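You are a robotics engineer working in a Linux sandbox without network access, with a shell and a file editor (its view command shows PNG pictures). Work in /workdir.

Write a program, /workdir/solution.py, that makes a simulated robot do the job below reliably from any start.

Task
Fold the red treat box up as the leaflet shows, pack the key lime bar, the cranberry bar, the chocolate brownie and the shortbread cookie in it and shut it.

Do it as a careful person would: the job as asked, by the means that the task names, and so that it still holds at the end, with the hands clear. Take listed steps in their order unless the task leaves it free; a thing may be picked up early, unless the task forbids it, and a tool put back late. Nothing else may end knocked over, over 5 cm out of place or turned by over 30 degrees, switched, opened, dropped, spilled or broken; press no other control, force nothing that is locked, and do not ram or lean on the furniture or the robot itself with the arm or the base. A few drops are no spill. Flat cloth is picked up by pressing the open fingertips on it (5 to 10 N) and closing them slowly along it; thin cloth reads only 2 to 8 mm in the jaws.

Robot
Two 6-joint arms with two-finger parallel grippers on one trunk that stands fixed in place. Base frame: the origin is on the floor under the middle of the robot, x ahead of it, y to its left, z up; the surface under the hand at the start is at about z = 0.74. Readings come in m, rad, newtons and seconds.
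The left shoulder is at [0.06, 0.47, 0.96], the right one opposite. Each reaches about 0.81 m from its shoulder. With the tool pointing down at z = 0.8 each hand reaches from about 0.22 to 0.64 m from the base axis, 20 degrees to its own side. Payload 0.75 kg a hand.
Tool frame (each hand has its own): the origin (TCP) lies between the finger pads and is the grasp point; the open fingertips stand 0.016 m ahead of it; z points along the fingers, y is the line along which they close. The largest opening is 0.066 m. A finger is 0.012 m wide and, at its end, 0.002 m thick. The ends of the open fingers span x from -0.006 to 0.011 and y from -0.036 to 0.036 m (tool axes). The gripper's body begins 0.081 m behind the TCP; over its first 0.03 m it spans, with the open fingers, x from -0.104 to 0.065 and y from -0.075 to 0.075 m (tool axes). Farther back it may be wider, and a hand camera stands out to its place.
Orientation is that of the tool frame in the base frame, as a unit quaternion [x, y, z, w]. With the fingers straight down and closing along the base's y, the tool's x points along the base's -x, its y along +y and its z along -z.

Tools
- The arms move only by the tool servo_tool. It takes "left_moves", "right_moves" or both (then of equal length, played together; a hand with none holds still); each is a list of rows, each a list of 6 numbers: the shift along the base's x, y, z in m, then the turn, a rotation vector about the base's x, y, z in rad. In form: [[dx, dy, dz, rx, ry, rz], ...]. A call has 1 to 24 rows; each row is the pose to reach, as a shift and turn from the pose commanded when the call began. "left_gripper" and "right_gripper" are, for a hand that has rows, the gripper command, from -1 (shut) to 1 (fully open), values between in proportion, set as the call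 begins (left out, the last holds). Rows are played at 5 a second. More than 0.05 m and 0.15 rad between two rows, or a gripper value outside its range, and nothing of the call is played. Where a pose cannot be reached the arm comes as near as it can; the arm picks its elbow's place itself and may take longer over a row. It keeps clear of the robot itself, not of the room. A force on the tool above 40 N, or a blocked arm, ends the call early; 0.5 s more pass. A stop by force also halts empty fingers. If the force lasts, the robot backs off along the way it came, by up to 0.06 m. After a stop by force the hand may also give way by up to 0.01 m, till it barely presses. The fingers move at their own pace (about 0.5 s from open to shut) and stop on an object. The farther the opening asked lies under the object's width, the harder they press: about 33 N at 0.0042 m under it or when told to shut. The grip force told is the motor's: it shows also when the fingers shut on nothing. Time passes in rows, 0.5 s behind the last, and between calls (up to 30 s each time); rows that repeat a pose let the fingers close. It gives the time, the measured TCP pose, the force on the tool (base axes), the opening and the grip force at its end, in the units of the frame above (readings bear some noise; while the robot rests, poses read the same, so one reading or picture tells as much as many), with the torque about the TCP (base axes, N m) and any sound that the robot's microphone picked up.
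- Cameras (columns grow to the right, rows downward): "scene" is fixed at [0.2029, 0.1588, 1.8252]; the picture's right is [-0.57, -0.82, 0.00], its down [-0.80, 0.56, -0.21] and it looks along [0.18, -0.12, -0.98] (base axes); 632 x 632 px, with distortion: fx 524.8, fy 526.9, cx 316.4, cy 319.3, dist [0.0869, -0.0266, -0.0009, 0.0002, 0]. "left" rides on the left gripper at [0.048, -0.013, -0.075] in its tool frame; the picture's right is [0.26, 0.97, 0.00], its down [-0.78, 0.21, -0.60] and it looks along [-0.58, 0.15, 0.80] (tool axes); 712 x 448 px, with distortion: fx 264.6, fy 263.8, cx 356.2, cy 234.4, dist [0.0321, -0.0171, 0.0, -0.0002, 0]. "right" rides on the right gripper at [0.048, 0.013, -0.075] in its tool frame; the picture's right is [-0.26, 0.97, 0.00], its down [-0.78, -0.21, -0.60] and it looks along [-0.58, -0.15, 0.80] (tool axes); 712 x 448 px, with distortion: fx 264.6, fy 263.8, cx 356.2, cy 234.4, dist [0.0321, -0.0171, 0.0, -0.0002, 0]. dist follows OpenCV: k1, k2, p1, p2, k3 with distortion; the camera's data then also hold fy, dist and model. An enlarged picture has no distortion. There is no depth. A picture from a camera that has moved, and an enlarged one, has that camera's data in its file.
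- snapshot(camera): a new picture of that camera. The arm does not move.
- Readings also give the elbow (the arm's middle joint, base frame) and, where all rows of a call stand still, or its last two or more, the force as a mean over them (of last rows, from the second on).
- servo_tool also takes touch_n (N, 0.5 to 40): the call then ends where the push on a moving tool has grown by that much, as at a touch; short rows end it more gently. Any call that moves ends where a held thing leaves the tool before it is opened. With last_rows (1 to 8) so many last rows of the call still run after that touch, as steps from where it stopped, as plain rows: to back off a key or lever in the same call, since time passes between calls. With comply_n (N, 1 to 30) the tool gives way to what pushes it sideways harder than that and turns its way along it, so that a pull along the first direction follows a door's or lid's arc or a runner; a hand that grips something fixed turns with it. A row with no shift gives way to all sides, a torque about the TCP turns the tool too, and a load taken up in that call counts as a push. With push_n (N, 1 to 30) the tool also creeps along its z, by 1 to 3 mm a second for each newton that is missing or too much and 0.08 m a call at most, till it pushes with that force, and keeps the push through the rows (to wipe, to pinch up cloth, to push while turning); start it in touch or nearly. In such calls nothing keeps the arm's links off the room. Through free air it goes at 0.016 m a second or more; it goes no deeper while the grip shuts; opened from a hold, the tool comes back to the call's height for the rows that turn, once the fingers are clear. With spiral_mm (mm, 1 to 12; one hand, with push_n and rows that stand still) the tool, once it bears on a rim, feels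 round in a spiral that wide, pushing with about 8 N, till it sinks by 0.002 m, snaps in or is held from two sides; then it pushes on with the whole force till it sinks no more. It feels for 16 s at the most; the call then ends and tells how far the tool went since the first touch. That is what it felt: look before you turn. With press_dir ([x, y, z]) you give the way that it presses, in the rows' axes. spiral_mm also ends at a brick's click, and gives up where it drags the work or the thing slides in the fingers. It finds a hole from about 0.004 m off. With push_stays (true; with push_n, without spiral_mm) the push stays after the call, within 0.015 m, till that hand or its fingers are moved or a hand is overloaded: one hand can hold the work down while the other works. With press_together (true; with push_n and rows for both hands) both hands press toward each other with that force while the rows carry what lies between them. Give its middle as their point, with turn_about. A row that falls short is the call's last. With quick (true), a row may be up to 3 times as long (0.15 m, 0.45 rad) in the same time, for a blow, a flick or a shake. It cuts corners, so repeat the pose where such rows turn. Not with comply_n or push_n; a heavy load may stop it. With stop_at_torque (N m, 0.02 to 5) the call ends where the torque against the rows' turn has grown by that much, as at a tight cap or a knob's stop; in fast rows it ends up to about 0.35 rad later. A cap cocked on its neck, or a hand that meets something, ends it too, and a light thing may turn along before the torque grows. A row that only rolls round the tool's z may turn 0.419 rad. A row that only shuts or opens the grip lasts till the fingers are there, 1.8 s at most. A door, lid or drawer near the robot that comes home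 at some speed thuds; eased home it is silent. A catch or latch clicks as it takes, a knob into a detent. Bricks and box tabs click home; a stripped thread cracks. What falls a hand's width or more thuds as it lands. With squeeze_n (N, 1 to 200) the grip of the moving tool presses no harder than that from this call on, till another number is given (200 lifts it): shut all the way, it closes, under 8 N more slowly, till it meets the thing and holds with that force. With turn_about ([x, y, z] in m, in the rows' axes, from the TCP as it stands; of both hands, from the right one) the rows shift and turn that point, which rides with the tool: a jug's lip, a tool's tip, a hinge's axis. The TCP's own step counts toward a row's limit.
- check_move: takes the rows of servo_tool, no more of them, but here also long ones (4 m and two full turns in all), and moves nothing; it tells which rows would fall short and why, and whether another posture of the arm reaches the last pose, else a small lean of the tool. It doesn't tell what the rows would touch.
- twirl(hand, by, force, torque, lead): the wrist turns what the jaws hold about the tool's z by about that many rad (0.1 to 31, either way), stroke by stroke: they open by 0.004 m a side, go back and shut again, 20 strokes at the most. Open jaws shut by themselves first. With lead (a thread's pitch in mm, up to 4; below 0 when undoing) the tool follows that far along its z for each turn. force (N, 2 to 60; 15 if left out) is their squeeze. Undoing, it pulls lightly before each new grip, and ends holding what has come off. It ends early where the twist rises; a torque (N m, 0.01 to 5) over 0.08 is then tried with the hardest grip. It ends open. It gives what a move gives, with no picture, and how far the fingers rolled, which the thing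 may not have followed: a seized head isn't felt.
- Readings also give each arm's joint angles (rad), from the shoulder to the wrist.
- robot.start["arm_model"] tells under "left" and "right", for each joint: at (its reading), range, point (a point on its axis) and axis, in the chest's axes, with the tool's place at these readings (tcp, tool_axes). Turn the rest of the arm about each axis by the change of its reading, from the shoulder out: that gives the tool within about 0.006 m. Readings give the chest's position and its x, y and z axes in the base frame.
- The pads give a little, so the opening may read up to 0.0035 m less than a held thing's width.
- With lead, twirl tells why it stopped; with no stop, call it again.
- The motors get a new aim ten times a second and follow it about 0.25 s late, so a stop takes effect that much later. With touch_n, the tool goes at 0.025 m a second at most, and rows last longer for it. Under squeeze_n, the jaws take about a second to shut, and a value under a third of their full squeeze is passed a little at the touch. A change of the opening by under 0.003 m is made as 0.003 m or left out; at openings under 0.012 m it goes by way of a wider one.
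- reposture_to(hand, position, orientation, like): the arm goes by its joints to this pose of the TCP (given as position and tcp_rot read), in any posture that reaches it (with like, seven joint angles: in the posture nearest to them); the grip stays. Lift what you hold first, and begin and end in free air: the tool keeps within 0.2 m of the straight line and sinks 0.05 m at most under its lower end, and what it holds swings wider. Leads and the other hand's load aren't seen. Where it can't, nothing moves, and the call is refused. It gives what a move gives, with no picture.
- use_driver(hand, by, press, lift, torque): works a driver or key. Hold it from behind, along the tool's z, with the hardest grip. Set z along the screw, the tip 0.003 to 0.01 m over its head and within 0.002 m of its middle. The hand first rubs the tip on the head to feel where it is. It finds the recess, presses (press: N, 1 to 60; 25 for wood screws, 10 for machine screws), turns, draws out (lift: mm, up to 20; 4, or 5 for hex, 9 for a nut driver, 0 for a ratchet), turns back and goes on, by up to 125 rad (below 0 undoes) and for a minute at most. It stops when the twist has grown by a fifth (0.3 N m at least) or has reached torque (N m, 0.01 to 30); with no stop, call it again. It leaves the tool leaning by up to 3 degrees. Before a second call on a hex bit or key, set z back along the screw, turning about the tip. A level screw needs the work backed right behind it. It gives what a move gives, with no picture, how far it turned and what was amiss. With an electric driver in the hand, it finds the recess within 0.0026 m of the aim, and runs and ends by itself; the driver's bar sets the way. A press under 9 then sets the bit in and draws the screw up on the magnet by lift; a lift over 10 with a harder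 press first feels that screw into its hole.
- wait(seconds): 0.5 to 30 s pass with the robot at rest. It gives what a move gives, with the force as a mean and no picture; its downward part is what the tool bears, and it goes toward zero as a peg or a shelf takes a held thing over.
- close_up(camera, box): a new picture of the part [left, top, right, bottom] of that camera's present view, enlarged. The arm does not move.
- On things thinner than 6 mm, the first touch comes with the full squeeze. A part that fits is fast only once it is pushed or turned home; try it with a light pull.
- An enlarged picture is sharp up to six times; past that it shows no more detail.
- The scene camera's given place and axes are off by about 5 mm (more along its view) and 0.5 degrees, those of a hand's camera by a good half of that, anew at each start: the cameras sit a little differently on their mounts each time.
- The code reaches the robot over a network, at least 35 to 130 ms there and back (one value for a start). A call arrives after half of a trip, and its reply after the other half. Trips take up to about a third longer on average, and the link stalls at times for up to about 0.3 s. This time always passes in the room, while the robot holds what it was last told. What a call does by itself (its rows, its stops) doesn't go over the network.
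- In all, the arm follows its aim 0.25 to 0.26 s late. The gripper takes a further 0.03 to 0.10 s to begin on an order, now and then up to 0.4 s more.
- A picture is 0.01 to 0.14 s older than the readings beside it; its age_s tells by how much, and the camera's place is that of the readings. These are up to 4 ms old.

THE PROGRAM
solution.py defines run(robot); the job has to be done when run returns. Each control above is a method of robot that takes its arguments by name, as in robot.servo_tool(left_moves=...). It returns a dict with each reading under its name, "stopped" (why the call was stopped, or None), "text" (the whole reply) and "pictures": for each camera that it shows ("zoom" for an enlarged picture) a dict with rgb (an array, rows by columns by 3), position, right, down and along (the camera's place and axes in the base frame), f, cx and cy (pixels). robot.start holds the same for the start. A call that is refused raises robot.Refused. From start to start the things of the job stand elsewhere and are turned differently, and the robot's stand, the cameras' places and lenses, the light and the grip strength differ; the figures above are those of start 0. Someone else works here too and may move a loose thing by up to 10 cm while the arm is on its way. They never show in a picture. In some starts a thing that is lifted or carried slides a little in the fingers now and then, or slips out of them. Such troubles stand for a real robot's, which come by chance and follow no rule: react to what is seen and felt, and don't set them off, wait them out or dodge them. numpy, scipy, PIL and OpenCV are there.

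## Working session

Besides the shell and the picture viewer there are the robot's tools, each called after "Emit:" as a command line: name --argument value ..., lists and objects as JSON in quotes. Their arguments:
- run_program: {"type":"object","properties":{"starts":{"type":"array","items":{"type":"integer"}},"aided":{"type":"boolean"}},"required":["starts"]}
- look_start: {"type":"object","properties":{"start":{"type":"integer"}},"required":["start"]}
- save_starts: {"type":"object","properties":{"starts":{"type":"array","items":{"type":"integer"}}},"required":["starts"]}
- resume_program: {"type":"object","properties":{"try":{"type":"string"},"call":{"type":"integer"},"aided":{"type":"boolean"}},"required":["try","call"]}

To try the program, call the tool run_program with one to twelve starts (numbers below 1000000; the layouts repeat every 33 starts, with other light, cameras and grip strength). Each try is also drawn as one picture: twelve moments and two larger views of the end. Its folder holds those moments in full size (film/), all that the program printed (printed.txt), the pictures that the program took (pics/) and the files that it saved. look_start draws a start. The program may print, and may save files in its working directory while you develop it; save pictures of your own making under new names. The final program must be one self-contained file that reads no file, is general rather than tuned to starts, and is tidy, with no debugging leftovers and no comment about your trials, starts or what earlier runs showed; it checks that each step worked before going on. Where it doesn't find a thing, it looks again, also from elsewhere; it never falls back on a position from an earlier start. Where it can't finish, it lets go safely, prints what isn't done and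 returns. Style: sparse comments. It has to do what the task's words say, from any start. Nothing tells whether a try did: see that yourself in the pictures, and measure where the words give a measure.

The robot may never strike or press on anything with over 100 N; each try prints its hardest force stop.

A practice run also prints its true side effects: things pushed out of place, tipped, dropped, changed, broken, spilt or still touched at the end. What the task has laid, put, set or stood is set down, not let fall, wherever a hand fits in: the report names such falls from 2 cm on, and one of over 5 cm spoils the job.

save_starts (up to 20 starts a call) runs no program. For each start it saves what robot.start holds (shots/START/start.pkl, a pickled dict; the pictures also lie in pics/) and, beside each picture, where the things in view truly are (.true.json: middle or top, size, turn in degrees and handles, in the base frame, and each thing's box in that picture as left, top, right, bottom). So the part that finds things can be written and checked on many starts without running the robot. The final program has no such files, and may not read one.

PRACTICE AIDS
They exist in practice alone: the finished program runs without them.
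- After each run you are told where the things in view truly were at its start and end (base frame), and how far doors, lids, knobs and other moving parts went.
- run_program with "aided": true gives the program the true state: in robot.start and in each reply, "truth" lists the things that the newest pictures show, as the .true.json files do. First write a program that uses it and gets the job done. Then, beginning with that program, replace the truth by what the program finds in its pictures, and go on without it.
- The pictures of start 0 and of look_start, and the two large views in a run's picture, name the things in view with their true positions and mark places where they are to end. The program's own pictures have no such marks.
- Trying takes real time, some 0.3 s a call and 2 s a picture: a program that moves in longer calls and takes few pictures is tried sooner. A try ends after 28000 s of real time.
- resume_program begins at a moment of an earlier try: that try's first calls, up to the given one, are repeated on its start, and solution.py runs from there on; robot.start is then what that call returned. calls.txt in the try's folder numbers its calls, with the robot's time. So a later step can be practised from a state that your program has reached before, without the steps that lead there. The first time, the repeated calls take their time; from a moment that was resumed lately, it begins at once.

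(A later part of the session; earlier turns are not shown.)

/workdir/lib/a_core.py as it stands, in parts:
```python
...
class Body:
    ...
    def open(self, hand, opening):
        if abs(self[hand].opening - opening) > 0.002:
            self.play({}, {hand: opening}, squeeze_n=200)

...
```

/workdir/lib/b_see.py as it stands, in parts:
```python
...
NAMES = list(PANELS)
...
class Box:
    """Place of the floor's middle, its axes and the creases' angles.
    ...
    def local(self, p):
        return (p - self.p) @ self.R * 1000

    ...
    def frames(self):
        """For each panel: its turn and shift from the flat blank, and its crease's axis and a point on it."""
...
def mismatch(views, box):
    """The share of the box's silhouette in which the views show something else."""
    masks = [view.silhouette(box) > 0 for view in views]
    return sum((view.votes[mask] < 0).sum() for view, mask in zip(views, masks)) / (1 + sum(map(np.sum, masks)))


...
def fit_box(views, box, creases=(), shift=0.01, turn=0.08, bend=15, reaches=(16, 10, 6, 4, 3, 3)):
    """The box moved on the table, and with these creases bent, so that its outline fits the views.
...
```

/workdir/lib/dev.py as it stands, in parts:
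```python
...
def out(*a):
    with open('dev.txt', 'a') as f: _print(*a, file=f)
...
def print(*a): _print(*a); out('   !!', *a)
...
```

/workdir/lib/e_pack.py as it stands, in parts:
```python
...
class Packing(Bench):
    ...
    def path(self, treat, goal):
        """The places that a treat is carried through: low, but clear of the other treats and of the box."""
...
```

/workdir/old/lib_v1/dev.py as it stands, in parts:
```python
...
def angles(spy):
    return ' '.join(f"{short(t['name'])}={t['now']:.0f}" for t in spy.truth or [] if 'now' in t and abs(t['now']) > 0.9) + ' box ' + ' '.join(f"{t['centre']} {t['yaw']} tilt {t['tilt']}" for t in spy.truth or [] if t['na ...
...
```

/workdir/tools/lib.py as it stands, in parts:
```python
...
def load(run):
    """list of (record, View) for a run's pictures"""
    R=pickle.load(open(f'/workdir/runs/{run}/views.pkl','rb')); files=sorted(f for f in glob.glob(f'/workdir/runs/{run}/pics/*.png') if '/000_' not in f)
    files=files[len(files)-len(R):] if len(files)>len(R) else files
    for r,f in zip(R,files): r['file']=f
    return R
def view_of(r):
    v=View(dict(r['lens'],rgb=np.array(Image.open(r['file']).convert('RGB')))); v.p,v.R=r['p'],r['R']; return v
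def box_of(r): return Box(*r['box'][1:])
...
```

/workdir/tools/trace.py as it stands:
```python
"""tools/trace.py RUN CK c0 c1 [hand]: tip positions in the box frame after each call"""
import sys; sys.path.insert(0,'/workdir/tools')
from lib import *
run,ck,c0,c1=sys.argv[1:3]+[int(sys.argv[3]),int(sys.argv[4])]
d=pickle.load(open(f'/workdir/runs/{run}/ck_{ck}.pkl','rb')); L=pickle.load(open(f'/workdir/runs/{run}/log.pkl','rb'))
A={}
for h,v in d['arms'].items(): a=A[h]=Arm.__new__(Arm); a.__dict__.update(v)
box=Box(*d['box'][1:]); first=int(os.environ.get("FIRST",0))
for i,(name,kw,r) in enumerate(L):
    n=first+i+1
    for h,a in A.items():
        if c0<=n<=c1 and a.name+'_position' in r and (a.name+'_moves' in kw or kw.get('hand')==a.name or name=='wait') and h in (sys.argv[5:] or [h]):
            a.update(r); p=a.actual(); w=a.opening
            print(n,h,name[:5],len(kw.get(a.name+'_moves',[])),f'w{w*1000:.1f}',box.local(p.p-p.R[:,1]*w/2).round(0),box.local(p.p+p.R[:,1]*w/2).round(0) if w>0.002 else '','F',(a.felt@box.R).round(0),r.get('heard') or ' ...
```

View /workdir/runs/074_start7/film.png

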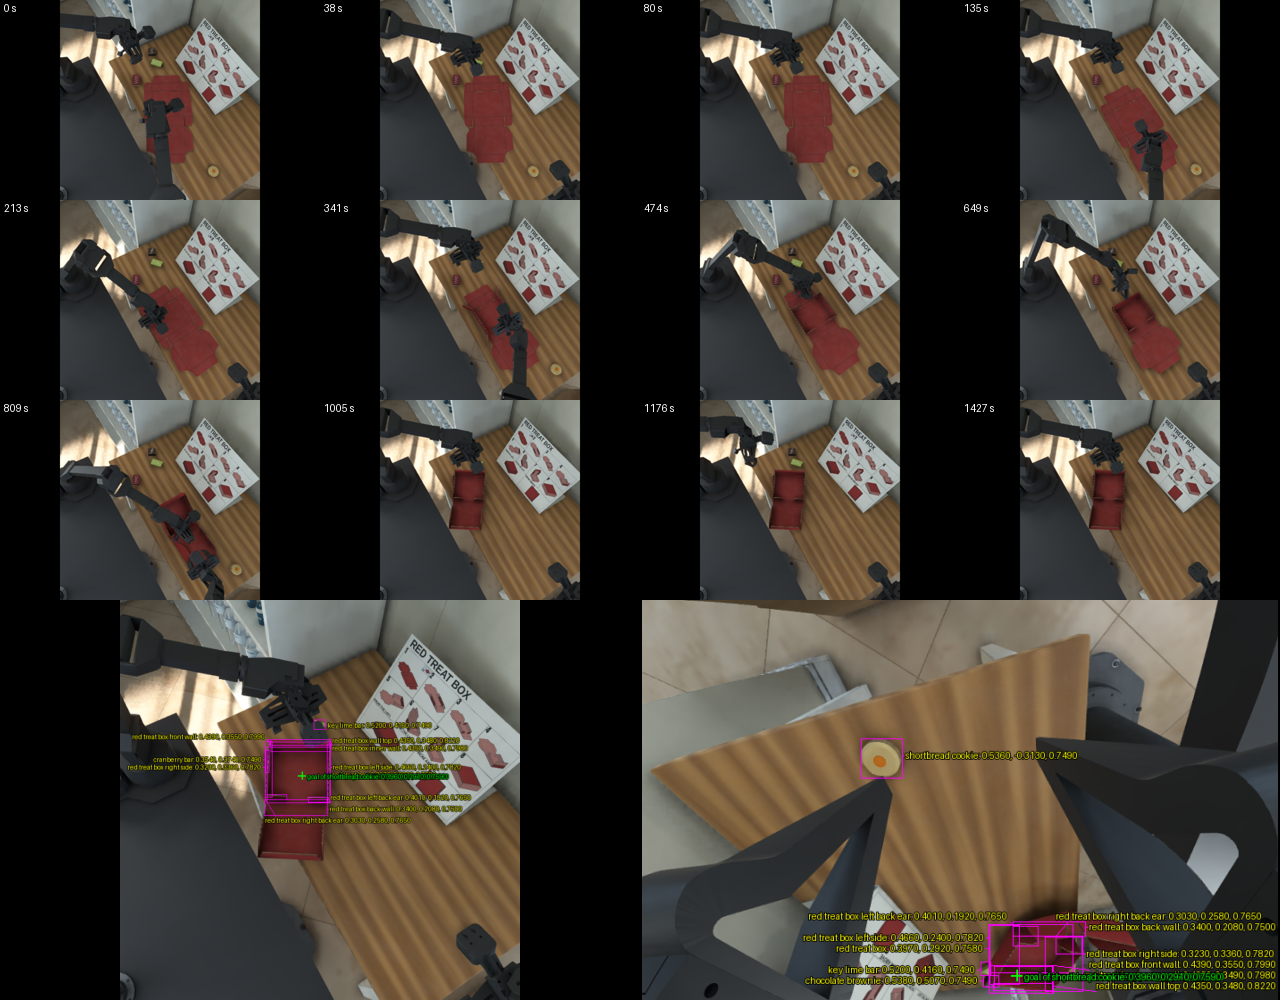

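```bash
cd /workdir && python3 tools/trace.py 074_start7 466 457 481; echo; for s in 10 23; do n=$(grep -oP '^c\K\d+(?= t\d+ STAND THE LID UP)' runs/074_start$s/dev.txt | head -1); python3 tools/trace.py 074_start$s $n $((n+1)) $((n+14)); echo; done; grep -h -A1 "SET THE BOX ON ITS FLOOR" runs/07[34]_*/dev.txt | grep box | awk '{print $3,$5,$NF}' | tr '\n' ';'
```

```text
457 front servo 1 w0.0 [  22. -249.  211.]  F [-6.  3.  0.]  
458 front repos 0 w0.0 [  2.   9. 193.]  F [ 9. -9. -2.]  
459 front servo 12 w0.0 [  1. -48.  50.]  F [-1.  2.  3.]  
460 front servo 6 w0.0 [ -2. -49. 141.]  F [ 1. -0. -5.]  
461 front servo 9 w0.0 [ -4. -54. 331.]  F [10. -7. -6.]  
462 front repos 0 w0.0 [  21. -246.  211.]  F [-8.  5.  0.]  
463 front servo 1 w65.8 [  54. -249.  211.] [ -12. -247.  211.] F [-8.  5.  1.]  
464 rear servo 1 w63.7 [-10. 451. 216.] [ 54. 449. 215.] F [-3. -2. -2.]  
467 front servo 1 w0.0 [  21. -248.  211.]  F [-5.  3. -1.]  
468 front repos 0 w0.0 [  1. -73. 100.]  F [-1.  1.  2.]  
469 front servo 7 w0.0 [  1. -73.  48.]  F [-5.  3. 17.]  
470 rear servo 1 w0.0 [ 22. 450. 216.]  F [-4. -0. -0.]  
471 rear repos 0 w0.0 [  1. 300. 133.]  F [-1. -2.  3.]  
472 rear servo 24 w0.0 [  2.  68. 149.]  F [8. 8. 0.]  
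473 front wait 0 w0.0 [  2. -74.  48.]  F [-2.  2. 19.]  
473 rear wait 0 w0.0 [  1.  68. 149.]  F [5. 6. 0.]  
474 rear servo 14 w0.0 [  2. 287. 116.]  F [-8. -3. -4.]  
475 front servo 7 w0.0 [  4. -78. 116.]  F [ 1.  0. -6.]  
476 front repos 0 w0.0 [  20. -241.  216.]  F [-7.  6.  1.]  
477 front servo 1 w65.9 [  52. -243.  216.] [ -14. -240.  216.] F [-5.  4. -0.]  
478 rear repos 0 w0.0 [ 26. 448. 211.]  F [-0.  1. -5.]  
479 rear servo 1 w65.8 [ -8. 448. 213.] [ 57. 447. 213.] F [-2. -1. -2.]  

467 front servo 1 w0.0 [  13. -253.  210.]  F [-6.  3. -1.]  
468 front repos 0 w0.0 [  0. -73. 100.]  F [-1.  0.  3.]  
469 front servo 7 w0.0 [  1. -74.  48.]  F [-1.  2. 17.]  
470 rear servo 1 w0.0 [ 31. 447. 211.]  F [-2. -2. -2.]  
471 rear repos 0 w0.0 [  2. 299. 134.]  F [ 1. -1.  4.]  
472 rear servo 24 w0.0 [  2.  67. 149.]  F [7. 7. 2.]  
473 front wait 0 w0.0 [  1. -75.  48.]  F [ 1. -0. 18.]  
473 rear wait 0 w0.0 [  1.  67. 149.]  F [6. 6. 1.]  
474 rear servo 14 w0.0 [  0. 288. 114.]  F [-7. -2. -5.]  
475 front servo 7 w0.0 [  0. -74. 119.]  F [ 1. -0. -5.]  
476 front repos 0 w0.0 [  12. -250.  211.]  F [-1.  1. -4.]  
477 front servo 1 w65.9 [  45. -252.  213.] [ -21. -249.  213.] F [-0. -0. -3.]  
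478 rear repos 0 w0.0 [ 28. 444. 212.]  F [-1.  1. -4.]  
479 rear servo 1 w66.0 [ -5. 445. 212.] [ 61. 443. 212.] F [-1. -0.  0.]  

444 front servo 1 w0.0 [  24. -247.  211.]  F [-3.  3.  1.]  
445 front repos 0 w0.0 [  2. -72. 100.]  F [-0. -0.  2.]  
446 front servo 7 w0.0 [  3. -74.  48.]  F [-3.  2. 18.]  
447 rear servo 1 w0.0 [ 25. 453. 211.]  F [-6. -2. -1.]  
448 rear repos 0 w0.0 [  1. 299. 133.]  F [-1. -0.  5.]  
449 rear servo 24 w0.0 [  2.  68. 148.]  F [8. 8. 2.]  
450 front wait 0 w0.0 [  3. -75.  48.]  F [-0.  1. 19.]  
450 rear wait 0 w0.0 [  1.  68. 149.]  F [6. 6. 2.]  
451 rear servo 14 w0.0 [  1. 286. 113.]  F [-7. -3. -5.]  
452 front servo 7 w0.0 [  2. -75. 119.]  F [ 1.  0. -5.]  
453 front repos 0 w0.0 [  23. -245.  212.]  F [-1. -1. -5.]  
454 front servo 1 w66.1 [  56. -246.  212.] [ -10. -244.  212.] F [ 0.  0. -4.]  
455 rear repos 0 w0.0 [ 22. 450. 211.]  F [ 0.  1. -4.]  
456 rear servo 1 w66.1 [-11. 451. 212.] [ 55. 450. 212.] F [-1. -0.  0.]  

box(-14,1,1.1) [95,95|0,36] err(2,-0,0.2);box(-1,-1,0.8) [95,95|0,36] err(1,-2,-0.5);box(-6,-14,2.7) [95,95|0,35] err(-0,1,-0.9);box(-6,-8,-0.3) [95,95|0,35] err(0,-1,0.5);box(-4,5,-2.2) [95,95|0,36] err(-0,-1,0.4);box(-3,4,2.5) [95,95|0,35] err(-0,0,0.6);box(-1,-9,2.0) [95,95|0,35] err(0,1,-0.2);box(-8,-3,1.4) [95,95|0,39] err(1,-0,0.4);box(-9,0,2.5) [95,95|0,36] err(-0,-2,-0.1);box(-2,-0,-0.2) [95,95|0,39] err(-1,0,-0.1);box(-4,2,-1.2) [95,95|0,36] err(0,-1,-0.7);box(-12,-1,-1.5) [95,95|0,35] err(0,-0,0.6);box(-13,-5,1.2) [95,95|0,35] err(0,-1,-0.2);box(-5,-1,0.1) [95,95|0,36] err(0,-1,-0.5);box(-11,3,-2.2) [95,95|0,36] err(-1,0,0.9);box(-5,-0,1.3) [95,95|0,36] err(-1,-1,-0.2);box(-11,4,0.4) [95,95|0,36] err(-4,1,1.3);box(-13,-4,1.6) [95,95|0,35] err(1,-0,-0.4);box(-13,5,-1.8) [95,95|0,36] err(-1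,-0,0.2);
```

```bash
cd /workdir && cat lib/e_pack.py
```

```text
# ---------------------------------------------------------------- handling the treats

BITE, SQUEEZE = 0.0045, 4
# The slants of a grasp, along a treat and across it, for which there is room in the open and in the box (degrees).
OPEN, NARROW = ((0, 10, 20, 30, 40, 45), (0, 8, -8, 14, -14)), ((0, 8, 15, 22), (0,))
# The room that the hands need around the box while they fold it (mm).
ROOM = [(s * x, y) for x, y in ((60, -230), (170, -140), (170, 290), (60, 370)) for s in (1, -1)]
LOOKOUTS = [(0.26, 0.4, 0.98), (0.42, 0.31, 0.95), (0.3, 0.2, 1.0), (0.44, 0.22, 0.98)]


def heading(v):
    return np.arctan2(v[1], v[0])


def depth_in(hull, point):
    return cv2.pointPolygonTest(hull, (float(point[0]), float(point[1])), True)


class Packing(Bench):
    """Finding, moving and packing the treats."""

    def nearer_hand(self, p):
        return "front" if self.place.local(p)[1] < 145 else "rear"

    def search(self, names):
        """Finds these treats, from one lookout after another."""
        best, views = dict.fromkeys(names, (0.12, None)), []
        first = self.nearer_hand(self.treats[names[0]].p) if names[0] in self.treats else "front"
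        for pair in (LOOKOUTS[:2], LOOKOUTS[2:]):
            for hand in (first, OTHER[first]):
                for spot in pair:
                    if min(score for score, _ in best.values()) < 0.4:
                        p = np.array(spot) * [1, -self.body[hand].sense, 1]
                        self.hover(hand, Pose(p, leaning(self.body[hand], p, 0)))
                        views.append(self.view(hand))
                        for name in names:
                            treat, score = find_treat(views[-1], name, self.box)
                            best[name] = max(best[name], (score, treat), key=lambda pair: pair[0])
                self.rest(hand)
        for name, (score, treat) in best.items():
            if treat is None:
                treat, score = find_treat(self.view("scene"), name, self.box)
                if score < 0.12:
                    raise Trouble(f"the {name} was not found")
            self.treats[name] = treat
        for view in views:
            self.chart(view)

    def grasp(self, treat, turn, lean, cant):
        """The pose that takes the treat across, turned and slanted along it and across it (degrees)."""
        along, across = rot(UP * (treat.yaw + np.radians(turn))).T[:2]
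        R = frame(along * np.tan(np.radians(lean)) + across * np.tan(np.radians(cant)) - UP, across)
        height = BITE + 0.02 * abs(sin(cant)) - 0.002 * abs(sin(lean))
        return touching(treat.p + UP * height + R[:, 2] * [0.005, 0.005, 0], R)

    def path(self, treat, goal):
        """The places that a treat is carried through: low, but clear of the other treats and of the box."""
        points = np.linspace(treat.p, goal, 4 + int(np.linalg.norm(goal - treat.p) / 0.025))
        cloud = np.vstack([self.box.cloud(), *[[*corner, TABLE + TALL + 0.006] for other in self.treats.values()
                                               if other is not treat for corner in other.outline()]])
        gaps = np.linalg.norm(points[:, None, :2] - cloud[:, :2], axis=2)
        points[:, 2] = np.maximum((cloud[:, 2] + 0.014 - np.maximum(gaps - 0.055, 0) * 1.5).max(1), TABLE + 0.026)
        return np.vstack([points, goal])

    def route(self, treat, grasp, path, turn):
        """The hand's poses along the path, turning the treat by this much on the way."""
        turns = [rot(UP * turn * part) for part in np.append(np.linspace(0, 1, len(path) - 1), 1)]
        return [Pose(p + R @ (grasp.p - treat.p), R @ grasp.R) for p, R in zip(path, turns)]

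    def blindness(self, grasp):
        """How often a treat was not seen where it should be from over such a grasp."""
        return sum(np.linalg.norm(old.p - grasp.p) < 0.015 and np.linalg.norm(rotvec(old.R.T @ grasp.R)) < 0.7
                   for old in self.blind)

    def plan(self, hand, treat, goal, way, slants):
        """The best way to take the treat and bring it to the goal with its length along way: the grasp's angles and
        the turn. None if there is none."""
        arm, path, options = self.body[hand], self.path(treat, goal), []
        cloud = self.box.cloud()
        walls = np.vstack([cloud[cloud[:, 2] > TABLE + 0.01, :2], arm.shoulder[:2]])
        others = [other.outline().astype(np.float32) for other in self.treats.values() if other is not treat]
        margin = unit((treat.p - arm.shoulder) * [1, 1, 0]) * 0.01
        step = 30 if treat.round else 90 if treat.length == treat.width else 180
        for angles in product(range(0, 360, step), *slants):
            pose = self.grasp(treat, *angles)
            q = arm.solve(pose)
            fingers = [pose.p + pose.R @ [x, side * y, z] for x in (-0.008, 0.007) for side in (1, -1)
                       for y, z in ((0.033, 0), (0.041, -0.016))]
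            gap = min([-depth_in(outline, finger) for outline in others for finger in fingers], default=1)
            if (q is None or gap < 0.003 or q[1] > arm.range[1, 1] - 0.08 or self.intrusion(hand, q)
                    or (pose.p + HAND @ pose.R.T)[:, 2].min() < TABLE + 0.03
                    or any(arm.solve(pose.shifted(by)) is None for by in (UP * 0.08, margin))):
                continue
            gap = min(gap, *[np.linalg.norm(walls - finger[:2], axis=1).min() for finger in fingers])
            short = (heading(way) - treat.yaw - np.radians(angles[0]) + np.pi) % (2 * np.pi) - np.pi
            for turn in (short, short - np.copysign(2 * np.pi, short)):
                poses = [pose.shifted(UP * 0.08), pose, *self.route(treat, pose, path, turn)]
                # What stands at the back of the table leans away.
                corners = np.vstack([pose.p + HAND @ pose.R.T for pose in poses])
                corners[:, 0] = np.maximum(corners[:, 0] - 0.5 * (corners[:, 2] - TABLE), 0.36)
                risk = max(0.02 - self.margins(corners).min(), 0) + max(0.012 - gap, 0) * 5
                effort = abs(angles[1]) / 10 + abs(angles[2]) / 4 + abs(turn) * 0.3 + self.blindness(pose) * 3
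                options.append((effort + risk * 100, angles, turn, poses))
        for _, angles, turn, poses in sorted(options, key=lambda option: option[0]):
            try:
                rows = self.body.trace(hand, poses[1:], (arm.solve(poses[0]), np.zeros(3)))
            except Trouble:
                continue
            awkward = any(self.intrusion(hand, q) or abs(q[4]) < 0.15 for q, _ in rows)
            if rows[-1][0][1] < arm.range[1, 1] - 0.13 and not awkward:
                return angles, turn
        return None

    def mind_neighbours(self, view, treat):
        """Makes sure that no other treat has come to lie next to this one."""
        for name in sorted(set(TREATS) - self.packed - {treat.name}):
            seen, score = find_treat(view, name, self.box, treat.p, 0.08)
            known = [other.p for other in self.treats.values()]
            if score > 0.3 and np.linalg.norm(np.array(known) - seen.p, axis=1).min() > 0.025:
                self.treats[name] = seen
                raise Trouble(f"the {name} has been moved")

    def confirm(self, view, treat, grasp, slack):
        """The treat as seen from over the grasp, provided that it still lies within slack of its place."""
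        name, period = treat.name, np.pi / 2 if treat.length == treat.width else np.pi
        seen, score = find_treat(view, name, self.box, treat.p, z=treat.p[2])
        twist = 0 if treat.round else (seen.yaw - treat.yaw + period / 2) % period - period / 2
        seen.yaw, self.treats[name] = treat.yaw + twist, seen
        if score < 0.15 or np.linalg.norm(seen.p - treat.p) > slack or abs(twist) > slack * 20:
            # Glare or shadow may be the reason as well, so another grasp is preferred if it is found here again.
            self.blind.append(grasp)
            if score < 0.15:
                del self.treats[name]
            raise Trouble(f"the {name} is no longer seen in its place")
        return seen

    def move_treat(self, hand, name, goal, way, angles, turn):
        """Takes a treat as planned, once a close look shows it there, and sets it down at the goal."""
        arm, treat = self.body[hand], self.treats[name]
        grasp, yaw = self.grasp(treat, *angles), treat.yaw + turn
        self.approach(hand, grasp, 0.066, 0.08)
        view = self.view(hand)
        treat = self.confirm(view, treat, grasp, 0.03)
        self.mind_neighbours(view, treat)
        grasp = self.grasp(treat, *angles)
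        self.body.move(**{hand: [(grasp.shifted(UP * 0.024), 0.02)]})
        if not self.blindness(grasp):
            treat = self.confirm(self.view(hand), treat, grasp, 0.008)
            grasp = self.grasp(treat, *angles)
        self.body.move(**{hand: [grasp.shifted(UP * 0.024), (grasp, 0.006)]})
        poses = self.route(treat, grasp, self.path(treat, goal), yaw - treat.yaw)
        rows = self.body.trace(hand, [(poses[0], 0.012), *poses[1:-1], (poses[-1].shifted(UP * 0.012), 0.015),
                                      (poses[-1], 0.004)])
        self.body.grip(hand, 0, SQUEEZE, 12)
        del self.treats[name]
        try:
            if not treat.width - 0.012 < arm.opening < treat.width + 0.007:
                raise Trouble(f"the {name} is not in the fingers")
            self.body.play({hand: rows}, holding=True)
        except Trouble:
            self.put_back(hand, [grasp, *poses[:-1]])
            raise
        self.treats[name] = Treat(name, goal, heading(way))
        self.body.open(hand, treat.width + 0.009)
        self.body.move(**{hand: [(poses[-1].shifted(UP * 0.024), 0.008),
                                 *[pose.shifted(UP * 0.02) for pose in poses[-2::-1] if pose.p[2] > TABLE + 0.045]]})

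    def put_back(self, hand, poses):
        """After a mishap: takes what may still be in the fingers back along its way, and raises the hand."""
        arm = self.body[hand]
        self.body.grip(hand, 0, SQUEEZE, 8)
        if arm.opening > 0.025:
            reached = np.argmin([np.linalg.norm(pose.p - arm.actual().p) for pose in poses])
            self.body.move(**{hand: [*poses[reached:0:-1], (poses[0], 0.005)]})
        self.body.open(hand, 0.064)
        here = arm.actual()
        self.body.move(**{hand: [here.shifted(UP * np.clip(TABLE + 0.09 - here.p[2], 0.03, 0.08))]})

    def room(self, corners=ROOM):
        """The part of the table that the box needs on the way to its place, together with these corners there."""
        box, place = self.box, self.place
        between = Box((box.p + place.p) / 2, rot(rotvec(place.R @ box.R.T) / 2) @ box.R, box.angles)
        points = np.vstack([*[place.at(*corner) for corner in corners], *box.slabs(), *between.slabs(),
                            *place.folded(box.angles).slabs()])
        return cv2.convexHull(points[:, :2].astype(np.float32))

    def stranded(self, name):
        """Whether the treat lies by a hand that cannot reach its place in the box."""
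        arm = self.body[self.nearer_hand(self.treats[name].p)]
        return np.linalg.norm((self.place.at(*TREATS[name][3]) - arm.shoulder)[:2]) > 0.625

    def free_spot(self, hand, name, room):
        """A place on the table within the hand's easy reach, clear of the room and of the other treats."""
        spots = np.array([(x, y, TABLE) for x in MAP_X[::2] if 0.32 < x < 0.6 for y in MAP_Y[::2]])
        spots = spots[abs(np.linalg.norm((spots - self.body[hand].shoulder)[:, :2], axis=1) - 0.41) < 0.14]
        clear = np.min([self.margins(spots) - 0.04, self.edge - 0.1 - spots[:, 1],
                        [-depth_in(room, p) - 0.036 for p in spots],
                        *[np.linalg.norm(spots - other.p, axis=1) - 0.08
                          for other in self.treats.values() if other.name != name]], 0)
        return spots[np.argmax(np.minimum(clear, 0.012) - 0.03 * np.linalg.norm(spots - self.treats[name].p, axis=1))]

    def park(self, name, room):
        """Moves a treat to a free place from where it is easily taken."""
        if name not in self.treats:
            self.search([name])
        treat = self.treats[name]
        hand = self.nearer_hand(treat.p)
        goal = self.free_spot(hand, name, room)
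        way = goal - self.body[hand].shoulder
        plan = self.plan(hand, treat, goal, way, OPEN)
        if plan is None:
            self.draw_nearer(hand, self.treats.pop(name), goal)
        else:
            self.move_treat(hand, name, goal, way, *plan)

    def draw_nearer(self, hand, treat, goal):
        """Draws a treat that the fingers cannot take where it lies into the open, under a light fingertip."""
        arm, card = self.body[hand], self.box.cloud()[:, :2]

        def reach(p):
            return np.linalg.norm((p - arm.shoulder)[:2])

        def drawbacks(by):
            end, way = treat.p + by, np.linspace(treat.p + by / 4, treat.p + by, 6)[:, :2]
            gaps = np.array([np.linalg.norm(way - other.p[:2], axis=1).min() for other in self.treats.values()])
            faults = [reach(end) - 0.55, end[1] - self.edge + 0.1, 0.04 - self.margins(end),
                      0.04 - np.linalg.norm(way[:, None] - card, axis=2).min(), *(0.15 - 2 * gaps)]
            return np.linalg.norm(end - goal) + 5 * np.maximum(faults, 0).sum()

        inward = min((np.array([cos(a), sin(a), 0]) * length
                      for a in range(0, 360, 15) for length in (0.05, 0.08, 0.11)), key=drawbacks)
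        for slant in product((0, 15, 30, 40), (0, -90 * arm.sense)):
            start, end = (touching(p + UP * TALL, leaning(arm, p, np.interp(reach(p), [0.56, 0.72], [8, 48]), *slant))
                          for p in (treat.p + unit(inward) * 0.008, treat.p + inward))
            q = arm.solve(start)
            if q is not None and not self.intrusion(hand, q):
                break
        else:
            raise Trouble(f"the {treat.name} cannot be reached")
        self.approach(hand, start, 0, 0.025)
        self.press(3, **{hand: start})
        for _ in range(3):
            # Close to the shoulder, so light a force is lost in a millimetre or two.
            sunk = UP * min(arm.actual().p[2] - start.p[2], 0)
            start, end = start.shifted(sunk), end.shifted(sunk)
            self.body.move(**{hand: [start.pressing(-UP * 3)]})
        self.body.move(**{hand: [(end.pressing(unit(inward) - UP * 3), 0.006)]})
        self.lift(hand)

    def bring(self, name, spot, slants):
        """Puts a treat on this spot of the box and tells so; one that lies awkwardly is only brought nearer."""
        if name not in self.treats:
            self.search([name])
        treat = self.treats[name]
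        hand = self.nearer_hand(treat.p)
        goal, way = self.box.at(*spot, CARD * 1000), self.box.way(0, INWARD[hand])
        plan = self.plan(hand, treat, goal, way, slants)
        if plan is None:
            corners = np.vstack(self.box.slabs())
            corners = np.vstack([corners + self.box.way(0, -0.03), corners])
            self.park(name, cv2.convexHull(corners[:, :2].astype(np.float32)))
        else:
            self.move_treat(hand, name, goal, way, *plan)
        return plan is not None

    def stow(self, name):
        if self.bring(name, TREATS[name][3], NARROW):
            self.packed.add(name)

    def draw_back(self, name):
        """Shifts a bar in the box away from the front wall, where the lid's flap has to go."""
        treat, way = self.treats[name], self.box.way(0, 1)
        grasp = self.grasp(treat, 0 if np.cos(treat.yaw - heading(way)) > 0 else 180, 5, 0)
        goal = grasp.shifted(way * (-25 - self.box.local(treat.p)[1]) / 1000)
        self.approach("front", grasp, treat.width + 0.01, 0.08)
        self.body.move(front=[(grasp.shifted(UP * 0.024), 0.02), (grasp, 0.006)])
        self.body.grip("front", 0, SQUEEZE, 12)
        self.body.move(front=[(pose, 0.003) for pose in (grasp.shifted(UP * 0.003), goal.shifted(UP * 0.003), goal)])
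        self.body.open("front", treat.width + 0.009)
        self.body.move(front=[(goal.shifted(UP * 0.024), 0.008), goal.shifted(UP * 0.08)])

    def look_inside(self):
        """Sees from above whether the packed treats lie in the box, and forgets those that do not."""
        unseen = set(self.packed)
        for y, lean in ((-45, 12), (-20, 5), (-70, 28)):
            if unseen:
                self.approach("front", Pose(self.box.at(0, y, 130), self.box.tool(0, lean, (0, -1))), 0.066, 0)
                view = self.view("front")
            for name in sorted(unseen):
                treat, score = find_treat(view, name, self.box, self.box.p, 0.075, TABLE + CARD)
                if score > 0.1 and np.all(abs(self.box.local(treat.p)[:2]) < [70, 62]):
                    self.treats[name] = treat
                    unseen.remove(name)
        for name in unseen:
            self.packed.remove(name)
            del self.treats[name]
        self.rest("front")
```

```bash
cd /workdir && for s in 1 17 10 23 29; do echo == $s; awk '/STAND THE BACK WALL UP/{f=1} /PACK THE/{f=0} f' runs/074_start$s/dev.txt | grep -v '^\[ck' | grep -E "SHALLOW|TIP|STAND|prise|gauge back|SLIDE|tilt" | cut -c1-130 | head -16; done; grep -B3 -A6 "arm was blocked" runs/074_start1/dev.txt | cut -c1-170 | head -30
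```

```text
== 1
c302 t547 STAND THE BACK WALL UP
    prise flap True 57/10/26 57/10/23 57/11/30 57/14/27 54/13/28 52/13/28 43/7/10
    gauge back 39
c332 t616 TIP THE BOX ONTO ITS LID
   SHALLOW ROCK
c340 t629 STAND THE BACK WALL UP
    gauge back 42
   c363 t677 box(-6,-3,1.9) mm0.026 [95,95|36,0] ns=90 fs=91 nfe=90 ffe=90 front=89 top=94 inner=85 flap=17 err(1,1,0.8) tilt35
    prise far wing True 61/10/24 60/10/15 60/10/25 60/13/26 56/13/28 56/13/27 39/2/25
   c378 t709 box(-9,-4,0.7) mm0.024 [95,95|35,0] ns=90 fs=91 nfe=90 ffe=90 front=89 top=94 inner=85 flap=17 err(2,2,0.0) tilt35
    prise near wing True 53/10/25 53/11/23 53/11/28 53/14/31 50/12/27 48/13/27 41/5/9
   c393 t740 box(-8,-5,1.4) mm0.023 [95,95|35,0] ns=90 fs=91 nfe=90 ffe=90 front=89 top=94 inner=85 flap=17 nw=13 err(1,2,0.4) til
   c411 t777 box(-9,-4,1.1) mm0.032 [95,95|35,0] ns=90 fs=91 nfe=90 ffe=90 front=89 top=94 inner=85 flap=17 fw=95 err(1,1,0.6) til
   c430 t819 box(-9,-3,1.2) mm0.044 [95,95|35,0] ns=90 nfe=90 ffe=90 front=89 top=94 inner=85 flap=17 nw=94 fw=95 err(2,1,0.5) til
   c449 t858 box(-9,-5,1.1) mm0.044 [95,95|36,0] ns=90 nfe=90 ffe=90 front=89 top=94 inner=85 flap=71 nw=94 fw=95 err(2,3,0.6) til
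c459 t875 STAND THE LID UP
== 17
c283 t536 STAND THE BACK WALL UP
    prise flap True 57/10/26 57/9/24 57/10/28 57/13/28 44/13/28 44/12/28 43/7/11
    gauge back 39
c312 t607 TIP THE BOX ONTO ITS LID
   SHALLOW ROCK
c320 t621 SLIDE THE BOX INTO PLACE
c329 t634 STAND THE BACK WALL UP
    gauge back 42
   c352 t684 box(-1,-2,0.9) mm0.029 [95,95|36,0] ns=90 fs=92 nfe=90 ffe=90 front=89 top=95 inner=84 flap=15 err(-0,1,-0.2) tilt36
    prise far wing True 61/10/26 61/10/15 61/10/24 61/16/25 57/13/28 48/10/20 41/8/23
   c366 t716 box(2,-2,-0.7) mm0.027 [95,95|36,0] ns=90 fs=92 nfe=90 ffe=90 front=89 top=95 inner=84 flap=15 err(1,3,0.4) tilt36
    prise near wing True 56/10/27 54/10/26 54/10/31 54/12/29 46/13/28 43/12/29 41/8/12
   c380 t748 box(-1,-6,-0.5) mm0.027 [95,95|36,0] ns=90 fs=92 nfe=90 ffe=90 front=89 top=95 inner=84 flap=15 err(1,3,0.1) tilt35
   c396 t784 box(-2,-3,-0.4) mm0.037 [95,95|36,0] ns=90 nfe=90 ffe=90 front=89 top=95 inner=84 flap=15 fw=98 err(1,2,0.1) tilt35
   c412 t824 box(-3,1,-0.3) mm0.056 [95,95|35,0] ns=90 nfe=90 ffe=90 front=89 top=95 inner=84 flap=15 nw=96 fw=98 err(1,-1,-0.0) t
   c428 t862 box(-3,-18,-0.3) mm0.068 [95,95|40,0] ns=90 nfe=90 ffe=90 front=89 top=95 inner=84 flap=67 nw=96 fw=98 err(1,15,-0.1)
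== 10
c288 t522 STAND THE BACK WALL UP
    prise flap True 59/10/25 59/10/24 59/9/30 59/12/30 52/13/28 52/13/28 39/0/9
    gauge back 39
c318 t590 TIP THE BOX ONTO ITS LID
   c326 t603 box(-8,-11,3.7) mm0.034 [95,95|33,0] ns=90 fs=92 nfe=90 ffe=90 front=89 top=95 inner=84 flap=18 err(1,1,-0.2) tilt33
    prise far wing True 60/10/27 60/10/14 60/9/26 60/13/26 55/14/29 55/14/29 39/2/25
   c340 t635 box(-10,-11,2.6) mm0.032 [95,95|33,0] ns=90 fs=92 nfe=90 ffe=90 front=89 top=95 inner=84 flap=18 err(1,0,-0.2) tilt33
    prise near wing False 62/10/28 55/10/23 54/9/29 54/13/30 38/0/25 38/0/24 40/1/8
   c355 t666 box(-6,-9,2.7) mm0.030 [95,95|33,0] ns=90 fs=92 nfe=90 ffe=90 front=89 top=95 inner=84 flap=18 err(-1,1,-0.2) tilt32
    prise near wing False 64/9/30 53/10/23 53/10/26 52/16/28 40/0/26 40/0/26 38/0/7
   c370 t697 box(-4,-9,2.8) mm0.029 [95,95|33,0] ns=90 fs=92 nfe=90 ffe=90 front=90 top=95 inner=84 flap=18 err(0,1,-0.4) tilt32
c370 t697 SLIDE THE BOX INTO PLACE
   c384 t721 box(-6,-3,1.4) mm0.031 [95,95|32,0] ns=90 fs=92 nfe=90 ffe=90 front=90 top=95 inner=84 flap=18 err(-0,0,0.1) tilt32
    prise near wing True 55/9/19 55/10/26 55/10/30 55/13/30 49/12/27 49/13/26 42/8/11
   c400 t754 box(-5,-5,2.0) mm0.031 [95,95|32,0] ns=90 fs=92 nfe=90 ffe=90 front=89 top=95 inner=84 flap=18 nw=14 err(0,0,0.5) til
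   c418 t791 box(-6,-4,2.2) mm0.039 [95,95|32,0] ns=90 fs=92 nfe=90 ffe=90 front=89 top=95 inner=84 flap=18 fw=97 err(-1,1,0.3) ti
== 23
c287 t534 STAND THE BACK WALL UP
    prise flap True 58/10/25 57/10/24 57/10/28 57/13/31 48/12/27 47/13/28 41/6/10
    gauge back 39
c316 t602 SLIDE THE BOX INTO PLACE
c325 t615 TIP THE BOX ONTO ITS LID
   c333 t628 box(-6,-5,-0.1) mm0.030 [95,95|33,0] ns=90 fs=90 nfe=90 ffe=90 front=89 top=94 inner=85 flap=16 err(-0,1,0.0) tilt33
    prise far wing True 61/10/27 60/10/15 60/10/25 60/13/25 56/13/27 56/13/27 40/2/26
   c349 t662 box(-8,-5,-0.6) mm0.028 [95,95|33,0] ns=90 fs=90 nfe=90 ffe=90 front=89 top=94 inner=85 flap=16 fw=14 err(-1,2,0.6) t
    prise near wing False 62/10/30 52/10/22 52/10/29 52/13/29 38/0/25 38/0/26 40/1/6
   c364 t696 box(-9,-7,0.2) mm0.025 [95,95|33,0] ns=90 fs=90 nfe=90 ffe=90 front=89 top=94 inner=85 flap=16 err(-0,1,-0.2) tilt32
    prise near wing True 60/10/27 52/10/25 52/10/26 52/16/28 49/12/29 44/13/29 42/8/12
   c379 t728 box(-11,-10,0.9) mm0.027 [95,95|32,0] ns=90 fs=90 nfe=90 ffe=90 front=89 top=94 inner=85 flap=16 nw=14 err(0,2,0.1) t
   c397 t766 box(-12,-6,0.9) mm0.036 [95,95|32,0] ns=90 fs=90 nfe=90 ffe=90 front=89 top=94 inner=85 flap=16 fw=95 err(-0,-1,0.1) 
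   c415 t806 box(-14,-4,1.3) mm0.045 [95,95|32,0] ns=90 nfe=90 ffe=90 front=89 top=94 inner=85 flap=16 nw=96 fw=95 err(1,-1,-0.4) 
   c433 t845 box(-13,-7,1.5) mm0.047 [95,95|33,0] ns=90 fs=90 nfe=90 ffe=90 front=89 top=94 inner=85 flap=71 nw=96 err(-1,2,-0.5) 
c443 t860 STAND THE LID UP
== 29
c402 t715 STAND THE BACK WALL UP
    prise flap True 59/10/24 58/10/23 58/10/28 58/12/30 53/12/28 45/13/26 41/6/10
    gauge back 39
c432 t783 TIP THE BOX ONTO ITS LID
   c440 t796 box(-4,-3,-3.3) mm0.033 [95,95|33,0] ns=92 nfe=90 ffe=90 front=89 top=95 inner=84 flap=16 err(-1,3,-0.0) tilt33
    prise far wing True 61/10/25 60/10/14 60/10/25 60/13/26 45/10/20 43/11/21 43/8/22
   c455 t829 box(-0,-1,-2.0) mm0.043 [95,95|33,0] ns=92 nfe=90 ffe=90 front=90 top=95 inner=84 flap=16 fw=13 err(-1,2,0.7) tilt33
    prise near wing True 52/10/20 51/10/22 51/10/26 51/13/28 44/12/28 44/12/28 42/6/8
   c470 t860 box(-7,-4,-2.0) mm0.038 [95,95|33,0] ns=91 nfe=90 ffe=90 front=90 top=95 inner=84 flap=16 nw=15 fw=13 err(-2,3,0.6) t
   c488 t898 box(-7,-1,-2.1) mm0.047 [95,95|32,0] ns=91 nfe=90 ffe=90 front=90 top=95 inner=84 flap=16 nw=15 fw=97 err(-1,2,0.7) t
   c510 t943 box(-9,-1,-2.1) mm0.040 [95,95|33,0] ns=91 nfe=90 ffe=90 front=89 top=95 inner=84 flap=16 nw=93 fw=97 err(-2,3,0.7) t
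   c528 t982 box(-11,3,-2.1) mm0.052 [95,95|33,0] ns=91 nfe=90 ffe=90 front=89 top=95 inner=84 flap=73 nw=93 fw=97 err(-2,2,0.7) t
c538 t997 STAND THE LID UP
    gauge back 42
    gauge nbe -24
[ck 165: call 165]
c165 t287 FOLD THE EARS IN
   c171 t303  stopped in row 22 (right hand): the arm was blocked (hand on something outside); the commanded pose is now the measured one
   !! fold the ears in: stopped in row 22 (right hand): the arm was blocked (hand on something outside); the commanded pose is now the measured one
   c180 t314 box(-13,-8,2.8) mm0.025 [83,82|0,0] ns=79 fs=80 nfe=90 ffe=85 err(1,-0,-0.0)
    seam fbe 108 0.43
    gauge fbe -9
    seam nbe 106 0.12
    gauge nbe -24
[ck 180: call 180]
```

```bash
cd /workdir && cat tools/lib.py | cut -c1-200; grep -n "def fit_box" -A42 lib/b_see.py; awk '/FOLD THE FLAP UP/{f=1} /PACK THE/{f=0} f' runs/074_start17/dev.txt | grep -v '^\[ck' | cut -c1-160; grep -h -A1 "FOLD THE FLAP UP" runs/07[34]_*/dev.txt | grep box | awk '{print $4,$5,$(NF-1),$NF}' | tr '\n' ';'
```

```text
import sys,pickle,numpy as np,cv2,glob,json,os
from PIL import Image
G={}; exec(compile(''.join(open(f'/workdir/lib/{n}.py').read() for n in ('a_core','b_see','b_treat','c_bench','d_fold','e_pack','f_job')),'solution.py','exec'),G); globals().update({k:v for k,v in G.i
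np.set_printoptions(precision=4,suppress=True,linewidth=200)
TRUE = {'near side':'right side','far side':'left side','near front ear':'right front ear','far front ear':'left front ear','near back ear':'right back ear','far back ear':'left back ear','front':'fro
def load(run):
    """list of (record, View) for a run's pictures"""
    R=pickle.load(open(f'/workdir/runs/{run}/views.pkl','rb')); files=sorted(f for f in glob.glob(f'/workdir/runs/{run}/pics/*.png') if '/000_' not in f)
    files=files[len(files)-len(R):] if len(files)>len(R) else files
    for r,f in zip(R,files): r['file']=f
    return R
def view_of(r):
    v=View(dict(r['lens'],rgb=np.array(Image.open(r['file']).convert('RGB')))); v.p,v.R=r['p'],r['R']; return v
def box_of(r): return Box(*r['box'][1:])
def true_angles(*rs):
    return {n:r['truth']['red treat box '+t]['now'] for r in rs for n,t in TRUE.items() if 'red treat box '+t in r['truth']}
def draw(v,box=None,k=1,col=(0,255,255),crop=None):
    im=cv2.resize(v.picture['rgb'][...,::-1],None,fx=k,fy=k,interpolation=cv2.INTER_CUBIC).copy()
    if box is not None:
        for s in box.slabs():
            px=v.project(s[:len(s)//2])
            if abs(px).max()<2000: cv2.polylines(im,[np.round(((px+0.5)*k-0.5)*16).astype(np.int32)],True,col,1,cv2.LINE_AA,4)
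    if crop is not None:
        px=v.project(crop); c=px.mean(0); w=max(np.ptp(px,axis=0))/2+6; im=cv2.resize(cv2.getRectSubPix(im,(int(2*w*k),int(2*w*k)),tuple(map(float,c*k))),(380,380),interpolation=cv2.INTER_AREA)
    return im
def sheet(T,cols,out='/workdir/view/m.png'):
    T=list(T)
    while len(T)%cols: T.append(T[0]*0)
    cv2.imwrite(out,np.vstack([np.hstack(T[i:i+cols]) for i in range(0,len(T),cols)]))
309:def fit_box(views, box, creases=(), shift=0.01, turn=0.08, bend=15, reaches=(16, 10, 6, 4, 3, 3)):
310-    """The box moved on the table, and with these creases bent, so that its outline fits the views.
311-    Also gives the spread of x, y, yaw and the angles, and the number of inliers."""
312-    prior, moved = np.array([shift, shift, turn] + [bend] * len(creases), float), np.zeros(3 + len(creases))
313-    for reach in reaches:
314-        frames, rows, misfits = box.frames(), [], []
315-        for view in views:
316-            points, normals, panels, gains, misfit = view.outline_misfit(box, reach)
317-            columns = [normals[:, 0], normals[:, 1], np.cross(points - box.p, normals)[:, 2]]
318-            for name in creases:
319-                axis, pivot = frames[name][2:]
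320-                columns.append(np.cross(points - pivot, normals) @ axis * np.radians(carried(name)[panels]))
321-            found = np.isfinite(misfit)
322-            rows.append((np.array(columns) * gains).T[found])
323-            misfits.append(misfit[found])
324-        step, information, inliers = robust_step(np.vstack(rows), np.concatenate(misfits), prior, -moved,
325-                                                 max(1.0, reach / 4))
326-        moved += step
327-        box = Box(box.p + [*step[:2], 0], rot(UP * step[2]) @ box.R,
328-                  box.angles | {name: box.angles[name] + by for name, by in zip(creases, step[3:])})
329-    return box, np.sqrt(np.diag(np.linalg.inv(information))), int(inliers.sum())
330-
331-
332-def carried(crease):
333-    """For each panel, 1 if it moves with this crease."""
334-    def hangs_on(name):
335-        return name is not None and (name == crease or hangs_on(PANELS[name][0]))
336-
337-    return np.array([float(hangs_on(name)) for name in NAMES])
c412 t824 FOLD THE FLAP UP
   c428 t862 box(-3,-18,-0.3) mm0.068 [95,95|40,0] ns=90 nfe=90 ffe=90 front=89 top=95 inner=84 flap=67 nw=96 fw=98 err(1,15,-0.1) tilt35
    gauge flap 36
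   c444 t900 box(-6,-0,-0.7) mm0.062 [95,95|36,0] ns=90 nfe=90 ffe=90 front=89 top=95 inner=84 flap=73 nw=96 fw=98 err(3,2,0.3) tilt35
    gauge flap 69
c444 t900 SET THE BOX ON ITS FLOOR
   c453 t917 box(-2,-0,-0.2) mm0.042 [95,95|0,39] nfe=90 ffe=90 front=89 top=95 inner=84 flap=73 nw=96 fw=98 err(-1,0,-0.1)
c453 t917 STAND THE LID UP
   c468 t950 box(-2,0,-0.2) mm0.042 [95,95|0,43] nfe=90 ffe=90 front=89 top=95 inner=84 flap=73 nw=96 fw=98 err(-1,0,-0.2)
    gauge back 42
mm0.055 [95,95|34,0] err(-1,1,0.6) tilt34;mm0.043 [95,95|33,0] err(-1,1,-0.3) tilt32;mm0.044 [95,95|32,0] err(-0,2,-0.5) tilt32;mm0.049 [95,95|33,0] err(0,2,0.6) tilt32;mm0.047 [95,95|34,0] err(-0,1,0.5) tilt33;mm0.046 [95,95|33,0] err(2,3,0.5) tilt32;mm0.057 [95,95|32,0] err(1,0,-0.2) tilt33;mm0.044 [95,95|36,0] err(2,3,0.6) tilt35;mm0.056 [95,95|33,0] err(0,1,0.1) tilt33;mm0.068 [95,95|40,0] err(1,15,-0.1) tilt35;mm0.055 [95,95|33,0] err(3,2,-0.7) tilt33;mm0.046 [95,95|33,0] err(1,2,0.1) tilt32;mm0.047 [95,95|33,0] err(-1,2,-0.5) tilt32;mm0.060 [95,95|33,0] err(-1,2,-0.4) tilt33;mm0.052 [95,95|33,0] err(-2,2,0.7) tilt33;mm0.044 [95,95|33,0] err(-0,2,0.3) tilt33;mm0.041 [95,95|33,0] err(-3,4,1.1) tilt33;mm0.054 [95,95|32,0] err(1,1,-0.0) tilt32;mm0.051 [95,95|33,0] err(-2,0,0.3) tilt33;
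```

```bash
cd /workdir && cat > tools/rocked.py <<'E'
import sys; sys.path.insert(0,'/workdir/tools')
from lib import *
from multiprocessing import Pool
def one(run):
    R=load(run); out=[]
    off=None
    for i,r in enumerate(R[:-1]):
        if r['who']=='<listcomp>' or r['who']=='locate':
            if r['camera']!='front' or R[i+1]['camera']!='rear': continue
            b=box_of(r); t=(r['truth'].get('red treat box') or R[i+1]['truth'].get('red treat box'))
            if not (b.angles['floor'] and b.angles['far wing']>45) or not t or t['tilt']<20: continue
            views=[view_of(r),view_of(R[i+1])]
            o=pickle.load(open(f'/workdir/runs/{run}/ck_fold_lid.pkl','rb'))['off']
            res=[]
            for fix in (0,1):
                bent=[n for n in NAMES if b.angles[n] and not n.endswith('side') and not (fix and n=='floor')]
                f=fit_box(views,b,bent,bend=8,reaches=(12,8,5,3,3))[0]
                g=Box(f.p,f.R,b.angles|{'floor':f.angles['floor']})
                e=g.local(np.array(t['centre'])+o)-g.local(g.frames()['floor'][1])
                res.append(f"({e[0]:.0f},{e[1]:.0f}) {g.angles['floor']:.0f} {mismatch(views,g):.3f}")
            out.append(' / '.join(res))
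    return run+'  '+'  |  '.join(out)
runs=[os.path.basename(p) for p in sorted(glob.glob('/workdir/runs/074_*'))]
with Pool(4) as p:
    for l in p.imap(one,runs): print(l,flush=True)
E
time python3 tools/rocked.py
```

```text
074_start1  (1,1) 35 0.032 / (1,1) 35 0.032  |  (2,1) 35 0.044 / (2,1) 35 0.043  |  (2,3) 36 0.044 / (2,2) 35 0.044
074_start10  (-1,1) 32 0.039 / (-1,-0) 32 0.041  |  (-1,1) 33 0.052 / (-1,-0) 32 0.054  |  (0,1) 33 0.056 / (0,-1) 33 0.059
074_start17  (1,2) 36 0.037 / (1,2) 36 0.037  |  (1,-1) 35 0.056 / (0,1) 36 0.053  |  (1,15) 40 0.068 / (1,-0) 35 0.063  |  (3,2) 36 0.062 / (3,3) 36 0.063
074_start20  (2,1) 33 0.040 / (2,2) 33 0.038  |  (2,-0) 33 0.052 / (2,0) 33 0.050  |  (3,2) 33 0.055 / (3,0) 33 0.057
074_start22  (2,2) 32 0.033 / (2,2) 32 0.031  |  (1,-0) 32 0.043 / (1,0) 32 0.042  |  (1,2) 33 0.046 / (1,0) 32 0.047
074_start23  (-0,-1) 32 0.036 / (-0,0) 32 0.034  |  (1,-1) 32 0.045 / (1,-1) 32 0.047  |  (-1,2) 33 0.047 / (-0,0) 32 0.050
074_start25  (-0,-1) 32 0.042 / (-0,-0) 33 0.041  |  (-1,0) 33 0.055 / (-1,-0) 32 0.056  |  (-1,2) 33 0.060 / (-1,1) 33 0.061
074_start29  (-1,2) 32 0.047 / (-1,3) 33 0.047  |  (-2,3) 33 0.040 / (-1,1) 32 0.043  |  (-2,2) 33 0.052 / (-2,3) 33 0.052
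074_start4  (0,0) 33 0.032 / (0,1) 33 0.031  |  (1,-0) 32 0.043 / (1,0) 33 0.042  |  (-0,2) 33 0.044 / (-0,0) 32 0.047
074_start62  (-4,4) 34 0.032 / (-4,2) 33 0.040  |  (-2,4) 34 0.034 / (-2,4) 34 0.033  |  (-3,4) 33 0.041 / (-3,4) 34 0.042
074_start7  (1,0) 32 0.040 / (1,0) 32 0.040  |  (1,-1) 32 0.049 / (1,-1) 32 0.049  |  (1,1) 32 0.054 / (1,-1) 32 0.056
074_start9  (-1,-1) 32 0.033 / (-1,-1) 33 0.032  |  (-2,-0) 33 0.048 / (-2,-2) 32 0.051  |  (-2,0) 33 0.051 / (-2,-0) 33 0.050
real	0m14.159s
user	0m27.248s
sys	0m0.321s
```

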